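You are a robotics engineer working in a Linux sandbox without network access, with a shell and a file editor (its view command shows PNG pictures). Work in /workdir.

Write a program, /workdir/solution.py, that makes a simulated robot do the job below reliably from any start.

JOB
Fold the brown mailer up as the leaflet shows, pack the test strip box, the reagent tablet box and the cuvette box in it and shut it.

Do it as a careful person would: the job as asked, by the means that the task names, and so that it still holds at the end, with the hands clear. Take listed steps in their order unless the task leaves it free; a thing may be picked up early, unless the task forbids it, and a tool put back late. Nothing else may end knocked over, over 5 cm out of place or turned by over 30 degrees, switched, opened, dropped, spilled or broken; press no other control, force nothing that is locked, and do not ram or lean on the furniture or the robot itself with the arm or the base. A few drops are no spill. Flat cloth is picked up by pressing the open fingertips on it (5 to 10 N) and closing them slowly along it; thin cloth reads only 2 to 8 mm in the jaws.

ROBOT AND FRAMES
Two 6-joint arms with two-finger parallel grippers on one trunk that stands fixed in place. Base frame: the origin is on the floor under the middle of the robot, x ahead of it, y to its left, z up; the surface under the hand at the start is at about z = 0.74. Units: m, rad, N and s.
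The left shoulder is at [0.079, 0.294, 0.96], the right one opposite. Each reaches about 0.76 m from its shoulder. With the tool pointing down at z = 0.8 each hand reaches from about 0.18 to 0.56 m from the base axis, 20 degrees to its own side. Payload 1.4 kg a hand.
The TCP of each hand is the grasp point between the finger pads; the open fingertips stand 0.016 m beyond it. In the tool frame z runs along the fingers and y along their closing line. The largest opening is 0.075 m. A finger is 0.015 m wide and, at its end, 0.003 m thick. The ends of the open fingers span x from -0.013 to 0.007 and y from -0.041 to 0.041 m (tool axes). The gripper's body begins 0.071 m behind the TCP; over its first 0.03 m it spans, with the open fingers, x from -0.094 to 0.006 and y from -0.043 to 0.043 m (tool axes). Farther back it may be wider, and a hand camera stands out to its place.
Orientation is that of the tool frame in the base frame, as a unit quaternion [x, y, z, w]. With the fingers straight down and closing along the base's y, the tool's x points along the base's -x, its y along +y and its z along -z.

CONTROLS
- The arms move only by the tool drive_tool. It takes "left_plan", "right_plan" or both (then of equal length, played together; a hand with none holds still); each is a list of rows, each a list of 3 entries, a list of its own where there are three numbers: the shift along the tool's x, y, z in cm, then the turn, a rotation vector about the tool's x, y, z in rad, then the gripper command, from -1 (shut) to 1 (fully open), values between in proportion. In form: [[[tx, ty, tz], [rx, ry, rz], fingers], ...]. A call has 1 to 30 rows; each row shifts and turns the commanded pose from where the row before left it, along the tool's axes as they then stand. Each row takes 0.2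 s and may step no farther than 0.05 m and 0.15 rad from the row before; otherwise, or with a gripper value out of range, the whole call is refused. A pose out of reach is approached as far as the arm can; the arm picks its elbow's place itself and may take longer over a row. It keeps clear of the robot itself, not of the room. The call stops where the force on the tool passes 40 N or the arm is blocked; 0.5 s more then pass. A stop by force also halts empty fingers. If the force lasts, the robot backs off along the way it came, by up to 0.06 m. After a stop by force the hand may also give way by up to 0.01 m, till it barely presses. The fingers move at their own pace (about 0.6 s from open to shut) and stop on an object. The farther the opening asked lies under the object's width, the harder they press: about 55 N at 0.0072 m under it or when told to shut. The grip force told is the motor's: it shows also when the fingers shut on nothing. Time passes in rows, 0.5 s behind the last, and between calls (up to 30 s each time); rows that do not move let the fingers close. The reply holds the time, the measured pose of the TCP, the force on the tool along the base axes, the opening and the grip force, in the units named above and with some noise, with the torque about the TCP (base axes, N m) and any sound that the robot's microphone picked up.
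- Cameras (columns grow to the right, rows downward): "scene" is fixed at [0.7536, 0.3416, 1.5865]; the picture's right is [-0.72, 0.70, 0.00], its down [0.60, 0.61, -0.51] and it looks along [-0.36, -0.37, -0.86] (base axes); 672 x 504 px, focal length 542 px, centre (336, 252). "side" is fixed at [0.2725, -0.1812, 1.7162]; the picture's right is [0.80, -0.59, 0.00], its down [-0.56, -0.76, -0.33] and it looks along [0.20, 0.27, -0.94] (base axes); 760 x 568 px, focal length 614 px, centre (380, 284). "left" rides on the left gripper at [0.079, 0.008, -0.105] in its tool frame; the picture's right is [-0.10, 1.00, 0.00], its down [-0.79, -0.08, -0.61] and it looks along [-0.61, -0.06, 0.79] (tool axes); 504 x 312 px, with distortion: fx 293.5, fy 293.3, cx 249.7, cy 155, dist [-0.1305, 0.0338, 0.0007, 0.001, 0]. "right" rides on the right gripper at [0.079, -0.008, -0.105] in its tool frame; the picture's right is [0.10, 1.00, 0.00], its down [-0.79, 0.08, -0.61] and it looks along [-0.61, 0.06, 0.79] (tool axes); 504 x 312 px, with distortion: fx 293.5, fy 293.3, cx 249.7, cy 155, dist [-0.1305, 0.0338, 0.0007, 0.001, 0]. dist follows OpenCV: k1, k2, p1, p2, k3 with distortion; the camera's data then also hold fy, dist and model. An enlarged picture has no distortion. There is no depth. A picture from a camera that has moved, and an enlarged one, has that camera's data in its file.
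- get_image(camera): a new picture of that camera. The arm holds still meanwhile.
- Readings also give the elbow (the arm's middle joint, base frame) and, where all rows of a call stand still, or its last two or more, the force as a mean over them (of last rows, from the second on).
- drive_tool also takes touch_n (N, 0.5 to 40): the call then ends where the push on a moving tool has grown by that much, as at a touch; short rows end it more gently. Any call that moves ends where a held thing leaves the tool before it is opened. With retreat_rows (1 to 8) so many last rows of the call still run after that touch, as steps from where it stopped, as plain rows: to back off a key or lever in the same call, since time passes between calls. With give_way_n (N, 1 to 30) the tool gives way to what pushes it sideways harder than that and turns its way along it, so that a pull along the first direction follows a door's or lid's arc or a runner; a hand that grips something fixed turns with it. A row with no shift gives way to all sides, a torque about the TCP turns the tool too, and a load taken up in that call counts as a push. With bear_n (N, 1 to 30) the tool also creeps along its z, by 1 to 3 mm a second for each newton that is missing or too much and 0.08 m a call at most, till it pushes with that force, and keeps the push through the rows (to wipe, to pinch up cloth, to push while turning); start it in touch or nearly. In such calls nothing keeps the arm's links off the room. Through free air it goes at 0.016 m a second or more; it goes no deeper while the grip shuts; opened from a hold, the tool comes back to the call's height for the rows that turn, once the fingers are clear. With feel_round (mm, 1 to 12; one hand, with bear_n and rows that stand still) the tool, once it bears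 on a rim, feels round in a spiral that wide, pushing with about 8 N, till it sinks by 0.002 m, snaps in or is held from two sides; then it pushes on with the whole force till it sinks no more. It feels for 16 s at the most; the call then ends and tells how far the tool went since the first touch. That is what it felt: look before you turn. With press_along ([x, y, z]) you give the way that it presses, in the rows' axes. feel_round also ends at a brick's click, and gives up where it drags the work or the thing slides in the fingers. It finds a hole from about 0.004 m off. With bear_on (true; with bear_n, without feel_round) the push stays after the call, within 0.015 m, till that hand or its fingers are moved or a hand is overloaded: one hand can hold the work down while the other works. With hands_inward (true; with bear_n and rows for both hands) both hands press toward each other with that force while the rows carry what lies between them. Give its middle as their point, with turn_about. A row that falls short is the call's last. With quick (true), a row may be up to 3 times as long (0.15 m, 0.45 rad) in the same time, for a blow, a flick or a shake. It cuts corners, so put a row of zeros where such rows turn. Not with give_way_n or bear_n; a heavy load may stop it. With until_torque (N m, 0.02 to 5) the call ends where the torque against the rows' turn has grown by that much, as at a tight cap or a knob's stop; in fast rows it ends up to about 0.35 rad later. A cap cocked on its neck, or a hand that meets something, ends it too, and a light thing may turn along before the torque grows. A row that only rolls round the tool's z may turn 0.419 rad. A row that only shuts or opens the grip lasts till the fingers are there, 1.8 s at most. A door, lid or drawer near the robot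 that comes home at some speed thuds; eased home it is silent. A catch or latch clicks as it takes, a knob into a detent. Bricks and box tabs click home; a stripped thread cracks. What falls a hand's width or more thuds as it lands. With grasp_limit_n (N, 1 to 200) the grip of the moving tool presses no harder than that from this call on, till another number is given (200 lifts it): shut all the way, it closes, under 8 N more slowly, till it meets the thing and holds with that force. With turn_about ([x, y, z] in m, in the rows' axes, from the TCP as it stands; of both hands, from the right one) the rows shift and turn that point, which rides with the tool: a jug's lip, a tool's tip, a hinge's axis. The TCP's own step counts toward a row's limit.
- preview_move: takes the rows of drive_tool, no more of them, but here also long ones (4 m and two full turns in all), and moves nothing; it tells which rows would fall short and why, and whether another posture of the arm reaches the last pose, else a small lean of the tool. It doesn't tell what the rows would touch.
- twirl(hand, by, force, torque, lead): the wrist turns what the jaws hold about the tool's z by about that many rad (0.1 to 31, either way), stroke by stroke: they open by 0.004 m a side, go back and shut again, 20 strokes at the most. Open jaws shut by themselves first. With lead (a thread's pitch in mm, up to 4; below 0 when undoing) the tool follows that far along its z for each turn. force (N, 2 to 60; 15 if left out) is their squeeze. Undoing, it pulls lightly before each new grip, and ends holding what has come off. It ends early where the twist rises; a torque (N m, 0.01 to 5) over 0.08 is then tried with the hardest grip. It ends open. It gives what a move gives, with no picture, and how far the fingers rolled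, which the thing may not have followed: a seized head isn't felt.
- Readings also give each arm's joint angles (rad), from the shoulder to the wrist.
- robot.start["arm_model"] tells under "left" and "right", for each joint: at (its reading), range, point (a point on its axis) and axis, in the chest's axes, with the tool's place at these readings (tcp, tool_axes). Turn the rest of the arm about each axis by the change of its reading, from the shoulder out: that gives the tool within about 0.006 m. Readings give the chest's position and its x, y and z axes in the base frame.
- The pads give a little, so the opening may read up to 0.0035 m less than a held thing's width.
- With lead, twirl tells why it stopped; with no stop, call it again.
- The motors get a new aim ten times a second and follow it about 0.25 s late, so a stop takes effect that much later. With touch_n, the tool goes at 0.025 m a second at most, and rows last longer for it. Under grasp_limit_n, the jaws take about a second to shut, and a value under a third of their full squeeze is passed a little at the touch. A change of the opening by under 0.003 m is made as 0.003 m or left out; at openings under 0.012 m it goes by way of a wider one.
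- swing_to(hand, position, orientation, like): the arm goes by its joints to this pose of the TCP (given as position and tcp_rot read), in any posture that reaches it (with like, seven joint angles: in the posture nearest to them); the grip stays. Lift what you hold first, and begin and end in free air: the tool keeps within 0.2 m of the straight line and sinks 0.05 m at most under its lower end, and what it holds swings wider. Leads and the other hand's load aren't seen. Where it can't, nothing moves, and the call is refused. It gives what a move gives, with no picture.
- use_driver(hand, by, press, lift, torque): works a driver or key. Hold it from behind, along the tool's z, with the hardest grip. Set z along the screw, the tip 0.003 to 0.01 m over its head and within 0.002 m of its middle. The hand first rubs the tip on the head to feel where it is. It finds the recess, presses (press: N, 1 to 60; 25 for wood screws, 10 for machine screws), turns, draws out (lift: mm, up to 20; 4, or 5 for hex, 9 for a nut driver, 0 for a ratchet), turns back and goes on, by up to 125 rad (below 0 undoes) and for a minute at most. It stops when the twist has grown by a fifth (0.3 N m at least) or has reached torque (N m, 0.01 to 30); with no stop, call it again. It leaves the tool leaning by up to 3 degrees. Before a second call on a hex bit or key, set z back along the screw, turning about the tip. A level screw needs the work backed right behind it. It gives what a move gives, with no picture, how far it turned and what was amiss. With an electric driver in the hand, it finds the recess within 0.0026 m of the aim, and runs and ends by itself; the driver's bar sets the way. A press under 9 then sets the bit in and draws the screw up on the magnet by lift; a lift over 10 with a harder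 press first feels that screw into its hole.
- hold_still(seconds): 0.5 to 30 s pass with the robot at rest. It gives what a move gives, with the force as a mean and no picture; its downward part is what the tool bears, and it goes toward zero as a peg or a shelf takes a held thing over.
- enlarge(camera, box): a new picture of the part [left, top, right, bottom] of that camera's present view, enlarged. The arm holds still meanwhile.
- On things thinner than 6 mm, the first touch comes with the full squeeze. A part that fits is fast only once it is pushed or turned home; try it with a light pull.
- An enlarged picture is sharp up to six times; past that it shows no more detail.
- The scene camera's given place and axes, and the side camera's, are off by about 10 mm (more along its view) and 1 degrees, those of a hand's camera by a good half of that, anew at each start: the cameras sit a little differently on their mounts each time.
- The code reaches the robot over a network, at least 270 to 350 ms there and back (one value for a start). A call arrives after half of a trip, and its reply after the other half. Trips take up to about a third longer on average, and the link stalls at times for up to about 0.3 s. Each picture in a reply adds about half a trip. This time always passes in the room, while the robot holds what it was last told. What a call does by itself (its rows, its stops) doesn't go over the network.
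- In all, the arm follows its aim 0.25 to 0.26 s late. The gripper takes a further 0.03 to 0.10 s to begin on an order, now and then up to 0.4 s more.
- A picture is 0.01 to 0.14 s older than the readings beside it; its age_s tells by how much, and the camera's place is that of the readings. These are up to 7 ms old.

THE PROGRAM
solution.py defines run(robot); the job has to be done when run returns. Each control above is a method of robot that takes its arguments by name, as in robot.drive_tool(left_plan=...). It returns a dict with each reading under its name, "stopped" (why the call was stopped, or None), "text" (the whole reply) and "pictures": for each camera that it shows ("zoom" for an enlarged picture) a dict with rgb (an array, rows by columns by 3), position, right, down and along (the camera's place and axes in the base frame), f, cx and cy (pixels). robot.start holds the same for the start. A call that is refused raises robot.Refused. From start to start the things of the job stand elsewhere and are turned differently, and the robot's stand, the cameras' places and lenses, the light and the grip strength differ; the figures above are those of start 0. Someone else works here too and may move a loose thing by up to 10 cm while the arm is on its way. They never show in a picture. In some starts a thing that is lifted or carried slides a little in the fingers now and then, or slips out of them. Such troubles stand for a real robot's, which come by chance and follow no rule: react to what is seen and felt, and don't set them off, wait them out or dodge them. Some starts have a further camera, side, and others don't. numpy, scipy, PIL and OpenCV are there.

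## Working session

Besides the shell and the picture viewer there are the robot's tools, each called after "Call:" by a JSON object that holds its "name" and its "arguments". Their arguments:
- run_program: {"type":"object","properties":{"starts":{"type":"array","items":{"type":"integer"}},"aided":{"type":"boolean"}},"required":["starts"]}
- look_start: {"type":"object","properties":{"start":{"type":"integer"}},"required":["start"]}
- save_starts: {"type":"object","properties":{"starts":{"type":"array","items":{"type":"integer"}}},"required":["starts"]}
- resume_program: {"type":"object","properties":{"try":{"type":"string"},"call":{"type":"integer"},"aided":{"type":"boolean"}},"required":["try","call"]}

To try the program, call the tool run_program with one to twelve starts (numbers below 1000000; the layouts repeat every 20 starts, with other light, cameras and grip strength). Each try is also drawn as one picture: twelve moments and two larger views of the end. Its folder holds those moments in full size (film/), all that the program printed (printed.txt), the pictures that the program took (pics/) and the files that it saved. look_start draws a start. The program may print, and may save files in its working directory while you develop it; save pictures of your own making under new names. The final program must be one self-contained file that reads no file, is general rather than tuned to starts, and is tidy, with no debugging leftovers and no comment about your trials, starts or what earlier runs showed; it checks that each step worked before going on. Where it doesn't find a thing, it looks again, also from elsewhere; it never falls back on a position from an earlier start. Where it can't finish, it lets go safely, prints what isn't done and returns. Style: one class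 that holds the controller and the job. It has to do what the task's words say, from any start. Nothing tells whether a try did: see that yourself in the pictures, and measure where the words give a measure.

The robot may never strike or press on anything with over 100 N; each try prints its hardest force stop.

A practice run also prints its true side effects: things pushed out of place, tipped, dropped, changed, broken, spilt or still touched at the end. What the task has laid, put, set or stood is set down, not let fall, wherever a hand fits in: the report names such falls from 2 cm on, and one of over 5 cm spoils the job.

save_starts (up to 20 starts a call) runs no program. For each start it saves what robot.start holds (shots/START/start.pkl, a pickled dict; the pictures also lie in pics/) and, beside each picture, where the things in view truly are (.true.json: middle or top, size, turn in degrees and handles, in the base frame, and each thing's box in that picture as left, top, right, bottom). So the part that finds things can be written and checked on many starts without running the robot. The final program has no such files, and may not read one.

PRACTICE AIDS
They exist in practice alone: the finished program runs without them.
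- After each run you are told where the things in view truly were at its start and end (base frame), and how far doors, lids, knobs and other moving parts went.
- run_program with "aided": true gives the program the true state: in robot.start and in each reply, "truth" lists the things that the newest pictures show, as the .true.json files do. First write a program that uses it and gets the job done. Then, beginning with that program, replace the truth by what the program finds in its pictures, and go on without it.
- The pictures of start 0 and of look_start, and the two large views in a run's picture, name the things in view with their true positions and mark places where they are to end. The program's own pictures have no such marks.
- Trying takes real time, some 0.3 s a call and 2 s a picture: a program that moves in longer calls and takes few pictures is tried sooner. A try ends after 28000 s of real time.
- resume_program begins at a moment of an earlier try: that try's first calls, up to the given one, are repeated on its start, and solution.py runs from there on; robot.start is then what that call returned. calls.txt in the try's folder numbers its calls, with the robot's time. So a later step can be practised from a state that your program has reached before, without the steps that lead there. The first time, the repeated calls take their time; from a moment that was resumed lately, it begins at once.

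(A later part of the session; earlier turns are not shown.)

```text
truly, at the end (base frame, m): brown mailer middle [0.402, 0.016, 0.741], turned -89.0 degrees; brown mailer inside top [0.406, 0.016, 0.743], turned -89.0 degrees; reagent tablet box middle [0.404, 0.018, 0.752], turned 90.0 degrees; cuvette box middle [0.405, -0.038, 0.751], turned 92.0 degrees; brown mailer left wall top middle [0.401, 0.111, 0.803], turned to 81.3 degrees (shut 90.0, open 0.0); brown mailer right wall top middle [0.404, -0.079, 0.803], turned to 81.3 degrees (shut 90.0, open 0.0); brown mailer left front ear middle [0.37, 0.111, 0.771], turned to 89.5 degrees (shut 90.0, open 0.0); brown mailer right front ear middle [0.374, -0.08, 0.771], turned to 89.5 degrees (shut 90.0, open 0.0); brown mailer left outer wall middle [0.401, 0.114, 0.772], turned to 89.6 degrees (shut 90.0, open 0.0); brown mailer right outer wall middle [0.404, -0.083, 0.772], turned to 89.6 degrees (shut 90.0, open 0.0); brown mailer left inner wall middle [0.401, 0.107, 0.774], turned to 98.0 degrees (shut 90.0, open 0.0); brown mailer left lid wing middle [0.402, 0.103, 0.778], turned to 91.0 degrees (shut 90.0, open 0.0); brown mailer right inner wall middle [0.404, -0.075, 0.774], turned to 97.9 degrees (shut 90.0, open 0.0); brown mailer right lid wing middle [0.405, -0.071, 0.778], turned to 89.0 degrees (shut 90.0, open 0.0); brown mailer left back ear middle [0.43, 0.112, 0.77], turned to 89.5 degrees (shut 90.0, open 0.0); brown mailer right back ear middle [0.434, -0.079, 0.77], turned to 89.5 degrees (shut 90.0, open 0.0)
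truly, parts that move: brown mailer left front ear turns from 90 (shut) to 0 (open) degrees: -0 at the start, -25.8 to 150.5 on the way, 89.5 at the end; brown mailer left inner wall turns from 90 (shut) to 0 (open) degrees: 0 at the start, 0 to 109.4 on the way, 98 at the end; brown mailer left wall top turns from 90 (shut) to 0 (open) degrees: 0 at the start, 0 to 97.4 on the way, 81.3 at the end; brown mailer left outer wall turns from 90 (shut) to 0 (open) degrees: -0 at the start, -0 to 90.4 on the way, 89.6 at the end; brown mailer front wall turns from 90 (shut) to 0 (open) degrees: 0 at the start, 0 to 145.7 on the way, 89.1 at the end; brown mailer left back ear turns from 90 (shut) to 0 (open) degrees: 0 at the start, -10.1 to 147.8 on the way, 89.5 at the end; brown mailer right inner wall turns from 90 (shut) to 0 (open) degrees: 0 at the start, 0 to 109.6 on the way, 97.9 at the end; brown mailer back wall turns from 90 (shut) to 0 (open) degrees: -0 at the start, -0 to 146.9 on the way, 91.2 at the end

start 64: the program ran to its end; ended at 973 s after 538 calls; force stops 0; side effects: none; picture: runs/076_start64/film.png
truly, at the start (base frame, m): brown mailer middle [0.357, 0.098, 0.741], turned -100.0 degrees; test strip box middle [0.533, 0.332, 0.748], turned -168.0 degrees; brown mailer inside top [0.361, 0.098, 0.743], turned -100.0 degrees; reagent tablet box middle [0.539, 0.43, 0.749], turned -149.0 degrees; cuvette box middle [0.53, -0.212, 0.748], turned 156.0 degrees; brown mailer right front ear middle [0.254, -0.003, 0.741], turned to -0.0 degrees (shut 90.0, open 0.0); brown mailer right outer wall middle [0.334, -0.029, 0.741], turned to -0.0 degrees (shut 90.0, open 0.0); brown mailer right wall top middle [0.328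, -0.062, 0.741], turned to 0.0 degrees (shut 90.0, open 0.0); brown mailer right inner wall middle [0.322, -0.095, 0.741], turned to 0.0 degrees (shut 90.0, open 0.0); brown mailer front wall middle [0.274, 0.114, 0.741], turned to 0.0 degrees (shut 90.0, open 0.0); brown mailer right back ear middle [0.417, -0.033, 0.741], turned to 0.0 degrees (shut 90.0, open 0.0); brown mailer back wall middle [0.44, 0.083, 0.741], turned to -0.0 degrees (shut 90.0, open 0.0); brown mailer right lid wing middle [0.502, -0.04, 0.741], turned to 0.0 degrees (shut 90.0, open 0.0); brown mailer left front ear middle [0.297, 0.23, 0.741], turned to -0.0 degrees (shut 90.0, open 0.0); brown mailer left outer wall middle [0.38, 0.225, 0.741], turned to -0.0 degrees (shut 90.0, open 0.0); brown mailer lid middle [0.522, 0.068, 0.741], turned to -0.0 degrees (shut 90.0, open 0.0)
truly, at the end (base frame, m): brown mailer middle [0.382, 0.013, 0.741], turned -93.0 degrees; test strip box middle [0.388, 0.068, 0.751], turned -94.0 degrees; brown mailer inside top [0.386, 0.012, 0.743], turned -93.0 degrees; reagent tablet box middle [0.384, 0.013, 0.752], turned -93.0 degrees; cuvette box middle [0.381, -0.044, 0.751], turned 87.0 degrees; brown mailer left wall top middle [0.387, 0.108, 0.803], turned to 81.2 degrees (shut 90.0, open 0.0); brown mailer right wall top middle [0.377, -0.083, 0.803], turned to 80.6 degrees (shut 90.0, open 0.0); brown mailer left front ear middle [0.356, 0.109, 0.771], turned to 89.5 degrees (shut 90.0, open 0.0); brown mailer right front ear middle [0.346, -0.081, 0.771], turned to 89.5 degrees (shut 90.0, open 0.0); brown mailer left outer wall middle [0.387, 0.111, 0.772], turned to 89.6 degrees (shut 90.0, open 0.0); brown mailer right outer wall middle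 [0.377, -0.086, 0.772], turned to 89.6 degrees (shut 90.0, open 0.0); brown mailer left inner wall middle [0.386, 0.104, 0.774], turned to 98.0 degrees (shut 90.0, open 0.0); brown mailer left lid wing middle [0.387, 0.098, 0.778], turned to 92.7 degrees (shut 90.0, open 0.0); brown mailer right inner wall middle [0.377, -0.079, 0.774], turned to 98.7 degrees (shut 90.0, open 0.0); brown mailer right lid wing middle [0.378, -0.074, 0.778], turned to 90.3 degrees (shut 90.0, open 0.0); brown mailer left back ear middle [0.416, 0.106, 0.77], turned to 89.5 degrees (shut 90.0, open 0.0)
truly, parts that move: brown mailer right front ear turns from 90 (shut) to 0 (open) degrees: -0 at the start, -24.9 to 151.8 on the way, 89.5 at the end; brown mailer right outer wall turns from 90 (shut) to 0 (open) degrees: -0 at the start, -0.1 to 90.4 on the way, 89.6 at the end; brown mailer right wall top turns from 90 (shut) to 0 (open) degrees: 0 at the start, 0 to 98 on the way, 80.6 at the end; brown mailer right inner wall turns from 90 (shut) to 0 (open) degrees: 0 at the start, 0 to 105.5 on the way, 98.7 at the end; brown mailer front wall turns from 90 (shut) to 0 (open) degrees: 0 at the start, 0 to 145.4 on the way, 89.1 at the end; brown mailer right back ear turns from 90 (shut) to 0 (open) degrees: 0 at the start, -27.2 to 145.9 on the way, 89.5 at the end; brown mailer back wall turns from 90 (shut) to 0 (open) degrees: -0 at the start, -0 to 147.6 on the way, 91.3 at the end; brown mailer right lid wing turns from 90 (shut) to 0 (open) degrees: 0 at the start, 0 to 154.5 on the way, 90.3 at the end

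start 65: the program ran to its end; ended at 974 s after 533 calls; force stops 0; side effects: none; picture: runs/076_start65/film.png
truly, at the start (base frame, m): brown mailer middle [0.328, -0.034, 0.741], turned -90.0 degrees; test strip box middle [0.346, 0.345, 0.748], turned 127.0 degrees; brown mailer inside top [0.332, -0.034, 0.743], turned -90.0 degrees; reagent tablet box middle [0.554, 0.22, 0.749], turned 117.0 degrees; cuvette box middle [0.563, -0.28, 0.748], turned -83.0 degrees; brown mailer right outer wall middle [0.327, -0.163, 0.741], turned to -0.0 degrees (shut 90.0, open 0.0); brown mailer front wall middle [0.244, -0.034, 0.741], turned to -0.0 degrees (shut 90.0, open 0.0); brown mailer back wall middle [0.412, -0.035, 0.741], turned to -0.0 degrees (shut 90.0, open 0.0); brown mailer right front ear middle [0.244, -0.153, 0.741], turned to -0.0 degrees (shut 90.0, open 0.0); brown mailer right back ear middle [0.411, -0.153, 0.741], turned to 0.0 degrees (shut 90.0, open 0.0); brown mailer right wall top middle [0.327, -0.197, 0.741], turned to 0.0 degrees (shut 90.0, open 0.0); brown mailer left inner wall middle [0.328, 0.162, 0.741], turned to 0.0 degrees (shut 90.0, open 0.0); brown mailer left wall top middle [0.328, 0.128, 0.741], turned to 0.0 degrees (shut 90.0, open 0.0); brown mailer left outer wall middle [0.328, 0.095, 0.741], turned to -0.0 degrees (shut 90.0, open 0.0); brown mailer right inner wall middle [0.327, -0.231, 0.741], turned to 0.0 degrees (shut 90.0, open 0.0); brown mailer left front ear middle [0.245, 0.085, 0.741], turned to -0.0 degrees (shut 90.0, open 0.0)
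truly, at the end (base frame, m): brown mailer middle [0.385, -0.001, 0.741], turned -90.0 degrees; test strip box middle [0.387, 0.056, 0.751], turned 89.0 degrees; brown mailer inside top [0.389, -0.001, 0.743], turned -90.0 degrees; reagent tablet box middle [0.387, 0.001, 0.752], turned 90.0 degrees; cuvette box middle [0.386, -0.055, 0.751], turned -90.0 degrees; brown mailer left wall top middle [0.385, 0.095, 0.803], turned to 81.0 degrees (shut 90.0, open 0.0); brown mailer right wall top middle [0.385, -0.096, 0.803], turned to 81.3 degrees (shut 90.0, open 0.0); brown mailer left front ear middle [0.354, 0.095, 0.771], turned to 89.5 degrees (shut 90.0, open 0.0); brown mailer right front ear middle [0.355, -0.096, 0.771], turned to 89.5 degrees (shut 90.0, open 0.0); brown mailer left outer wall middle [0.385, 0.098, 0.772], turned to 89.6 degrees (shut 90.0, open 0.0); brown mailer right outer wall middle [0.385, -0.099, 0.772], turned to 89.6 degrees (shut 90.0, open 0.0); brown mailer left inner wall middle [0.385, 0.091, 0.774], turned to 98.2 degrees (shut 90.0, open 0.0); brown mailer right inner wall middle [0.385, -0.092, 0.774], turned to 97.9 degrees (shut 90.0, open 0.0); brown mailer left lid wing middle [0.385, 0.085, 0.778], turned to 93.3 degrees (shut 90.0, open 0.0); brown mailer right lid wing middle [0.386, -0.087, 0.778], turned to 91.8 degrees (shut 90.0, open 0.0); brown mailer left back ear middle [0.414, 0.095, 0.77], turned to 89.5 degrees (shut 90.0, open 0.0)
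truly, parts that move: brown mailer right outer wall turns from 90 (shut) to 0 (open) degrees: -0 at the start, -0.1 to 90.4 on the way, 89.6 at the end; brown mailer front wall turns from 90 (shut) to 0 (open) degrees: -0 at the start, -0 to 146.8 on the way, 89.2 at the end; brown mailer back wall turns from 90 (shut) to 0 (open) degrees: -0 at the start, -0 to 148.5 on the way, 91.2 at the end; brown mailer right front ear turns from 90 (shut) to 0 (open) degrees: -0 at the start, -27.9 to 151 on the way, 89.5 at the end; brown mailer right back ear turns from 90 (shut) to 0 (open) degrees: 0 at the start, -28.6 to 150 on the way, 89.5 at the end; brown mailer right wall top turns from 90 (shut) to 0 (open) degrees: 0 at the start, 0 to 98.4 on the way, 81.3 at the end; brown mailer left inner wall turns from 90 (shut) to 0 (open) degrees: 0 at the start, 0 to 110 on the way, 98.2 at the end; brown mailer left wall top turns from 90 (shut) to 0 (open) degrees: 0 at the start, 0 to 97.7 on the way, 81 at the end

start 71: the program ran to its end; ended at 648 s after 383 calls; force stops 0; side effects: none; picture: runs/076_start71/film.png
truly, at the start (base frame, m): brown mailer middle [0.418, -0.092, 0.741], turned -89.0 degrees; test strip box middle [0.448, 0.309, 0.748], turned -9.0 degrees; brown mailer inside top [0.422, -0.092, 0.743], turned -89.0 degrees; reagent tablet box middle [0.318, 0.213, 0.749], turned 28.0 degrees; cuvette box middle [0.583, -0.319, 0.748], turned -175.0 degrees; brown mailer front wall middle [0.333, -0.094, 0.741], turned to 0.0 degrees (shut 90.0, open 0.0); brown mailer right front ear middle [0.337, -0.212, 0.741], turned to -0.0 degrees (shut 90.0, open 0.0); brown mailer right outer wall middle [0.421, -0.221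, 0.741], turned to -0.0 degrees (shut 90.0, open 0.0); brown mailer left front ear middle [0.332, 0.025, 0.741], turned to -0.0 degrees (shut 90.0, open 0.0); brown mailer right wall top middle [0.422, -0.254, 0.741], turned to 0.0 degrees (shut 90.0, open 0.0); brown mailer left inner wall middle [0.413, 0.104, 0.741], turned to 0.0 degrees (shut 90.0, open 0.0); brown mailer left outer wall middle [0.415, 0.037, 0.741], turned to -0.0 degrees (shut 90.0, open 0.0); brown mailer left wall top middle [0.414, 0.071, 0.741], turned to 0.0 degrees (shut 90.0, open 0.0); brown mailer back wall middle [0.502, -0.09, 0.741], turned to -0.0 degrees (shut 90.0, open 0.0); brown mailer right inner wall middle [0.422, -0.288, 0.741], turned to 0.0 degrees (shut 90.0, open 0.0); brown mailer right back ear middle [0.504, -0.208, 0.741], turned to 0.0 degrees (shut 90.0, open 0.0)
truly, at the end (base frame, m): brown mailer middle [0.351, -0.003, 0.742], turned -85.0 degrees; test strip box middle [0.388, 0.423, 0.748], turned -91.0 degrees; brown mailer inside top [0.355, -0.002, 0.743], turned -85.0 degrees; reagent tablet box middle [0.496, 0.424, 0.749], turned 89.0 degrees; cuvette box middle [0.376, -0.438, 0.748], turned -91.0 degrees; brown mailer left inner wall middle [0.333, 0.192, 0.742], turned to 0.0 degrees (shut 90.0, open 0.0); brown mailer left wall top middle [0.336, 0.159, 0.742], turned to 0.9 degrees (shut 90.0, open 0.0); brown mailer right inner wall middle [0.37, -0.198, 0.743], turned to 0.6 degrees (shut 90.0, open 0.0); brown mailer right wall top middle [0.367, -0.165, 0.742], turned to 0.9 degrees (shut 90.0, open 0.0); brown mailer right front ear middle [0.283, -0.129, 0.755], turned to 0.1 degrees (shut 90.0, open 0.0); brown mailer left outer wall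 middle [0.339, 0.126, 0.742], turned to -0.0 degrees (shut 90.0, open 0.0); brown mailer left front ear middle [0.26, 0.108, 0.755], turned to 0.1 degrees (shut 90.0, open 0.0); brown mailer right outer wall middle [0.363, -0.131, 0.742], turned to 0.2 degrees (shut 90.0, open 0.0); brown mailer left back ear middle [0.417, 0.123, 0.759], turned to 0.7 degrees (shut 90.0, open 0.0); brown mailer right back ear middle [0.439, -0.114, 0.759], turned to 0.8 degrees (shut 90.0, open 0.0); brown mailer left lid wing middle [0.483, 0.119, 0.813], turned to 11.3 degrees (shut 90.0, open 0.0)
truly, parts that move: brown mailer front wall turns from 90 (shut) to 0 (open) degrees: 0 at the start, 0 to 50.9 on the way, 27.1 at the end; brown mailer right front ear turns from 90 (shut) to 0 (open) degrees: -0 at the start, -0 to 12.5 on the way, 0.1 at the end; brown mailer right outer wall turns from 90 (shut) to 0 (open) degrees: -0 at the start, -0.1 to 13.3 on the way, 0.2 at the end; brown mailer left front ear turns from 90 (shut) to 0 (open) degrees: -0 at the start, -5.5 to 1.3 on the way, 0.1 at the end; brown mailer right wall top turns from 90 (shut) to 0 (open) degrees: 0 at the start, 0 to 2.1 on the way, 0.9 at the end; brown mailer left inner wall turns from 90 (shut) to 0 (open) degrees: 0 at the start, 0 to 0.1 on the way, 0 at the end; brown mailer left outer wall turns from 90 (shut) to 0 (open) degrees: -0 at the start, -15.4 to -0 on the way, -0 at the end; brown mailer left wall top turns from 90 (shut) to 0 (open) degrees: 0 at the start, 0 to 0.9 on the way, 0.9 at the end

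start 72: the program ran to its end; ended at 149 s after 106 calls; force stops 0; side effects: none; picture: runs/076_start72/film.png
truly, at the start (base frame, m): brown mailer middle [0.344, -0.037, 0.741], turned -81.0 degrees; test strip box middle [0.371, 0.296, 0.748], turned 109.0 degrees; brown mailer inside top [0.348, -0.037, 0.743], turned -81.0 degrees; reagent tablet box middle [0.458, 0.351, 0.749], turned -21.0 degrees; cuvette box middle [0.601, -0.268, 0.748], turned 114.0 degrees; brown mailer front wall middle [0.261, -0.05, 0.741], turned to 0.0 degrees (shut 90.0, open 0.0); brown mailer right outer wall middle [0.364, -0.165, 0.741], turned to -0.0 degrees (shut 90.0, open 0.0); brown mailer right front ear middle [0.28, -0.167, 0.741], turned to -0.0 degrees (shut 90.0, open 0.0); brown mailer back wall middle [0.428, -0.025, 0.741], turned to -0.0 degrees (shut 90.0, open 0.0); brown mailer right wall top middle [0.369, -0.198, 0.741], turned to 0.0 degrees (shut 90.0, open 0.0); brown mailer right back ear middle [0.445, -0.142, 0.741], turned to 0.0 degrees (shut 90.0, open 0.0); brown mailer left front ear middle [0.244, 0.067, 0.741], turned to -0.0 degrees (shut 90.0, open 0.0); brown mailer left outer wall middle [0.325, 0.09, 0.741], turned to -0.0 degrees (shut 90.0, open 0.0); brown mailer left wall top middle [0.32, 0.124, 0.741], turned to 0.0 degrees (shut 90.0, open 0.0); brown mailer left inner wall middle [0.315, 0.156, 0.741], turned to 0.0 degrees (shut 90.0, open 0.0); brown mailer right inner wall middle [0.374, -0.231, 0.741], turned to 0.0 degrees (shut 90.0, open 0.0)
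truly, at the end (base frame, m): brown mailer middle [0.344, -0.037, 0.741], turned -81.0 degrees; test strip box middle [0.37, 0.431, 0.748], turned 91.0 degrees; brown mailer inside top [0.348, -0.037, 0.743], turned -81.0 degrees; reagent tablet box middle [0.481, 0.431, 0.749], turned -90.0 degrees; cuvette box middle [0.601, -0.268, 0.748], turned 114.0 degrees; brown mailer left wall top middle [0.32, 0.124, 0.741], turned to 0.0 degrees (shut 90.0, open 0.0); brown mailer left inner wall middle [0.315, 0.156, 0.741], turned to 0.0 degrees (shut 90.0, open 0.0); brown mailer right wall top middle [0.369, -0.198, 0.741], turned to 0.0 degrees (shut 90.0, open 0.0); brown mailer left outer wall middle [0.325, 0.09, 0.741], turned to -0.0 degrees (shut 90.0, open 0.0); brown mailer right outer wall middle [0.364, -0.165, 0.741], turned to -0.0 degrees (shut 90.0, open 0.0); brown mailer right inner wall middle [0.374, -0.231, 0.741], turned to 0.0 degrees (shut 90.0, open 0.0); brown mailer left front ear middle [0.244, 0.067, 0.741], turned to -0.0 degrees (shut 90.0, open 0.0); brown mailer right front ear middle [0.28, -0.167, 0.741], turned to -0.0 degrees (shut 90.0, open 0.0); brown mailer right back ear middle [0.445, -0.142, 0.741], turned to 0.0 degrees (shut 90.0, open 0.0); brown mailer left back ear middle [0.409, 0.092, 0.741], turned to 0.0 degrees (shut 90.0, open 0.0); brown mailer front wall middle [0.261, -0.05, 0.741], turned to 0.0 degrees (shut 90.0, open 0.0)
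truly, parts that move: brown mailer front wall turns from 90 (shut) to 0 (open) degrees: 0 at the start, 0 to 0 on the way, 0 at the end; brown mailer right outer wall turns from 90 (shut) to 0 (open) degrees: -0 at the start, -0 to -0 on the way, -0 at the end; brown mailer right front ear turns from 90 (shut) to 0 (open) degrees: -0 at the start, -0 to -0 on the way, -0 at the end; brown mailer back wall turns from 90 (shut) to 0 (open) degrees: -0 at the start, -0 to -0 on the way, -0 at the end; brown mailer right wall top turns from 90 (shut) to 0 (open) degrees: 0 at the start, 0 to 0 on the way, 0 at the end; brown mailer right back ear turns from 90 (shut) to 0 (open) degrees: 0 at the start, 0 to 0 on the way, 0 at the end; brown mailer left front ear turns from 90 (shut) to 0 (open) degrees: -0 at the start, -0 to -0 on the way, -0 at the end; brown mailer left outer wall turns from 90 (shut) to 0 (open) degrees: -0 at the start, -0 to -0 on the way, -0 at the end
```

```bash
cd /workdir && ls && wc -l p1_geom.py p2_vision.py p3_ctrl.py p4_job.py dev.py exp.py && cat l.sh && W=170 ./l.sh 076 '^(X|E|== end)'
```

```text
__pycache__
boxds.py
build.sh
cal1.py
cal2.py
cal3.py
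cal4.py
cal5.py
cal6.py
dev.py
dr.py
exp.py
g.py
geo.py
k.py
l.sh
l2.sh
lib0.py
log.sh
montage.py
mos.py
mos2.py
off.py
old
p1_geom.py
p2_vision.py
p3_ctrl.py
p4_job.py
pics
pr.py
reach.py
rect.py
rect2.py
rep.py
ro.py
runs
sh.py
shots
show.sh
solution.py
st.py
start0
t.py
t1.py
t2.py
t3.py
t4.py
top.py
v
vis.py
  227 p1_geom.py
  350 p2_vision.py
  317 p3_ctrl.py
  558 p4_job.py
  103 dev.py
    2 exp.py
 1557 total
#!/bin/bash
# l.sh [run number] [egrep pattern]: the logs of a run's starts
n=${1:-$(ls runs | sort -V | tail -1 | cut -d_ -f1)}; [ "$n" = . ] && n=$(ls runs | sort -V | tail -1 | cut -d_ -f1)
for d in runs/${n}*; do echo "#### $d"; grep -E "${2:-^[^ ]|LIMIT|stopp|reach}" $d/log.txt | cut -c1-${W:-230}; cat $d/printed.txt; done
#### runs/076_start28
X let_go Interrupted('a pose was out of reach')
== end: call 552 t 998 real 2291
E test strip box [ 4.5 53.6 -1.8] 0.751 0
E reagent tablet box [ 2.5 -2.5 -0.8] 0.752 0
E cuvette box [  3.5 -56.5 180.2] 0.751 0
#### runs/076_start35
== end: call 567 t 1017 real 2432
E test strip box [ 0.4 56.4 -0.8] 0.751 0
E reagent tablet box [4.2 1.6 0.2] 0.752 0
E cuvette box [  0.1 -55.7 180.2] 0.751 0
#### runs/076_start49
X estimate failed
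X estimate failed
X FAILED prise the front wall up Interrupted('the mailer is not where it was')
#### runs/076_start60
X let_go Interrupted('the cuvette box was missed')
X let_go Interrupted('the cuvette box was missed')
== end: call 549 t 1050 real 2485
E test strip box [ 3.3 55.1 -0.8] 0.751 0
E reagent tablet box [  0.4   1.  179.2] 0.752 0
E cuvette box [ -3.6 -55.1 180.2] 0.751 0
#### runs/076_start61
== end: call 528 t 962 real 2385
E test strip box [   5.8   57.  -180.7] 0.751 0
E reagent tablet box [  2.3   0.1 178.3] 0.752 0
E cuvette box [  1.9 -55.9   0.3] 0.751 0
#### runs/076_start63
X let_go Interrupted('the reagent tablet box was missed')
== end: call 624 t 1145 real 2523
E test strip box [  -0.7   55.8 -180.9] 0.751 0
E reagent tablet box [   0.6    1.8 -180.9] 0.752 0
E cuvette box [   0.9  -54.2 -178.9] 0.751 0
#### runs/076_start64
X let_go Slipped('stopped in row 8 (left hand): the held thing left the tool; the commanded pose is now the measured one')
== end: call 538 t 973 real 2221
E test strip box [ 3.2 56.4 -1.4] 0.751 0
E reagent tablet box [ 2.1  1.2 -0.4] 0.752 0
E cuvette box [  2.1 -55.8 179.6] 0.751 0
#### runs/076_start65
== end: call 533 t 974 real 2261
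E test strip box [  2.   56.2 178.7] 0.751 0
E reagent tablet box [   1.8    1.2 -180.3] 0.752 0
E cuvette box [  0.6 -54.8  -0.3] 0.751 0
#### runs/076_start71
X let_go Interrupted('a pose was out of reach')
X let_go Interrupted('the front wall slipped from the finger')
X let_go Interrupted('the front wall slipped from the finger')
X let_go Interrupted('the front wall slipped from the finger')
X let_go Interrupted('the front wall slipped from the finger')
X FAILED prise the front wall up Trouble('the front wall slipped from the finger')
#### runs/076_start72
X FAILED make room for folding Trouble('the cuvette box was not found')
```

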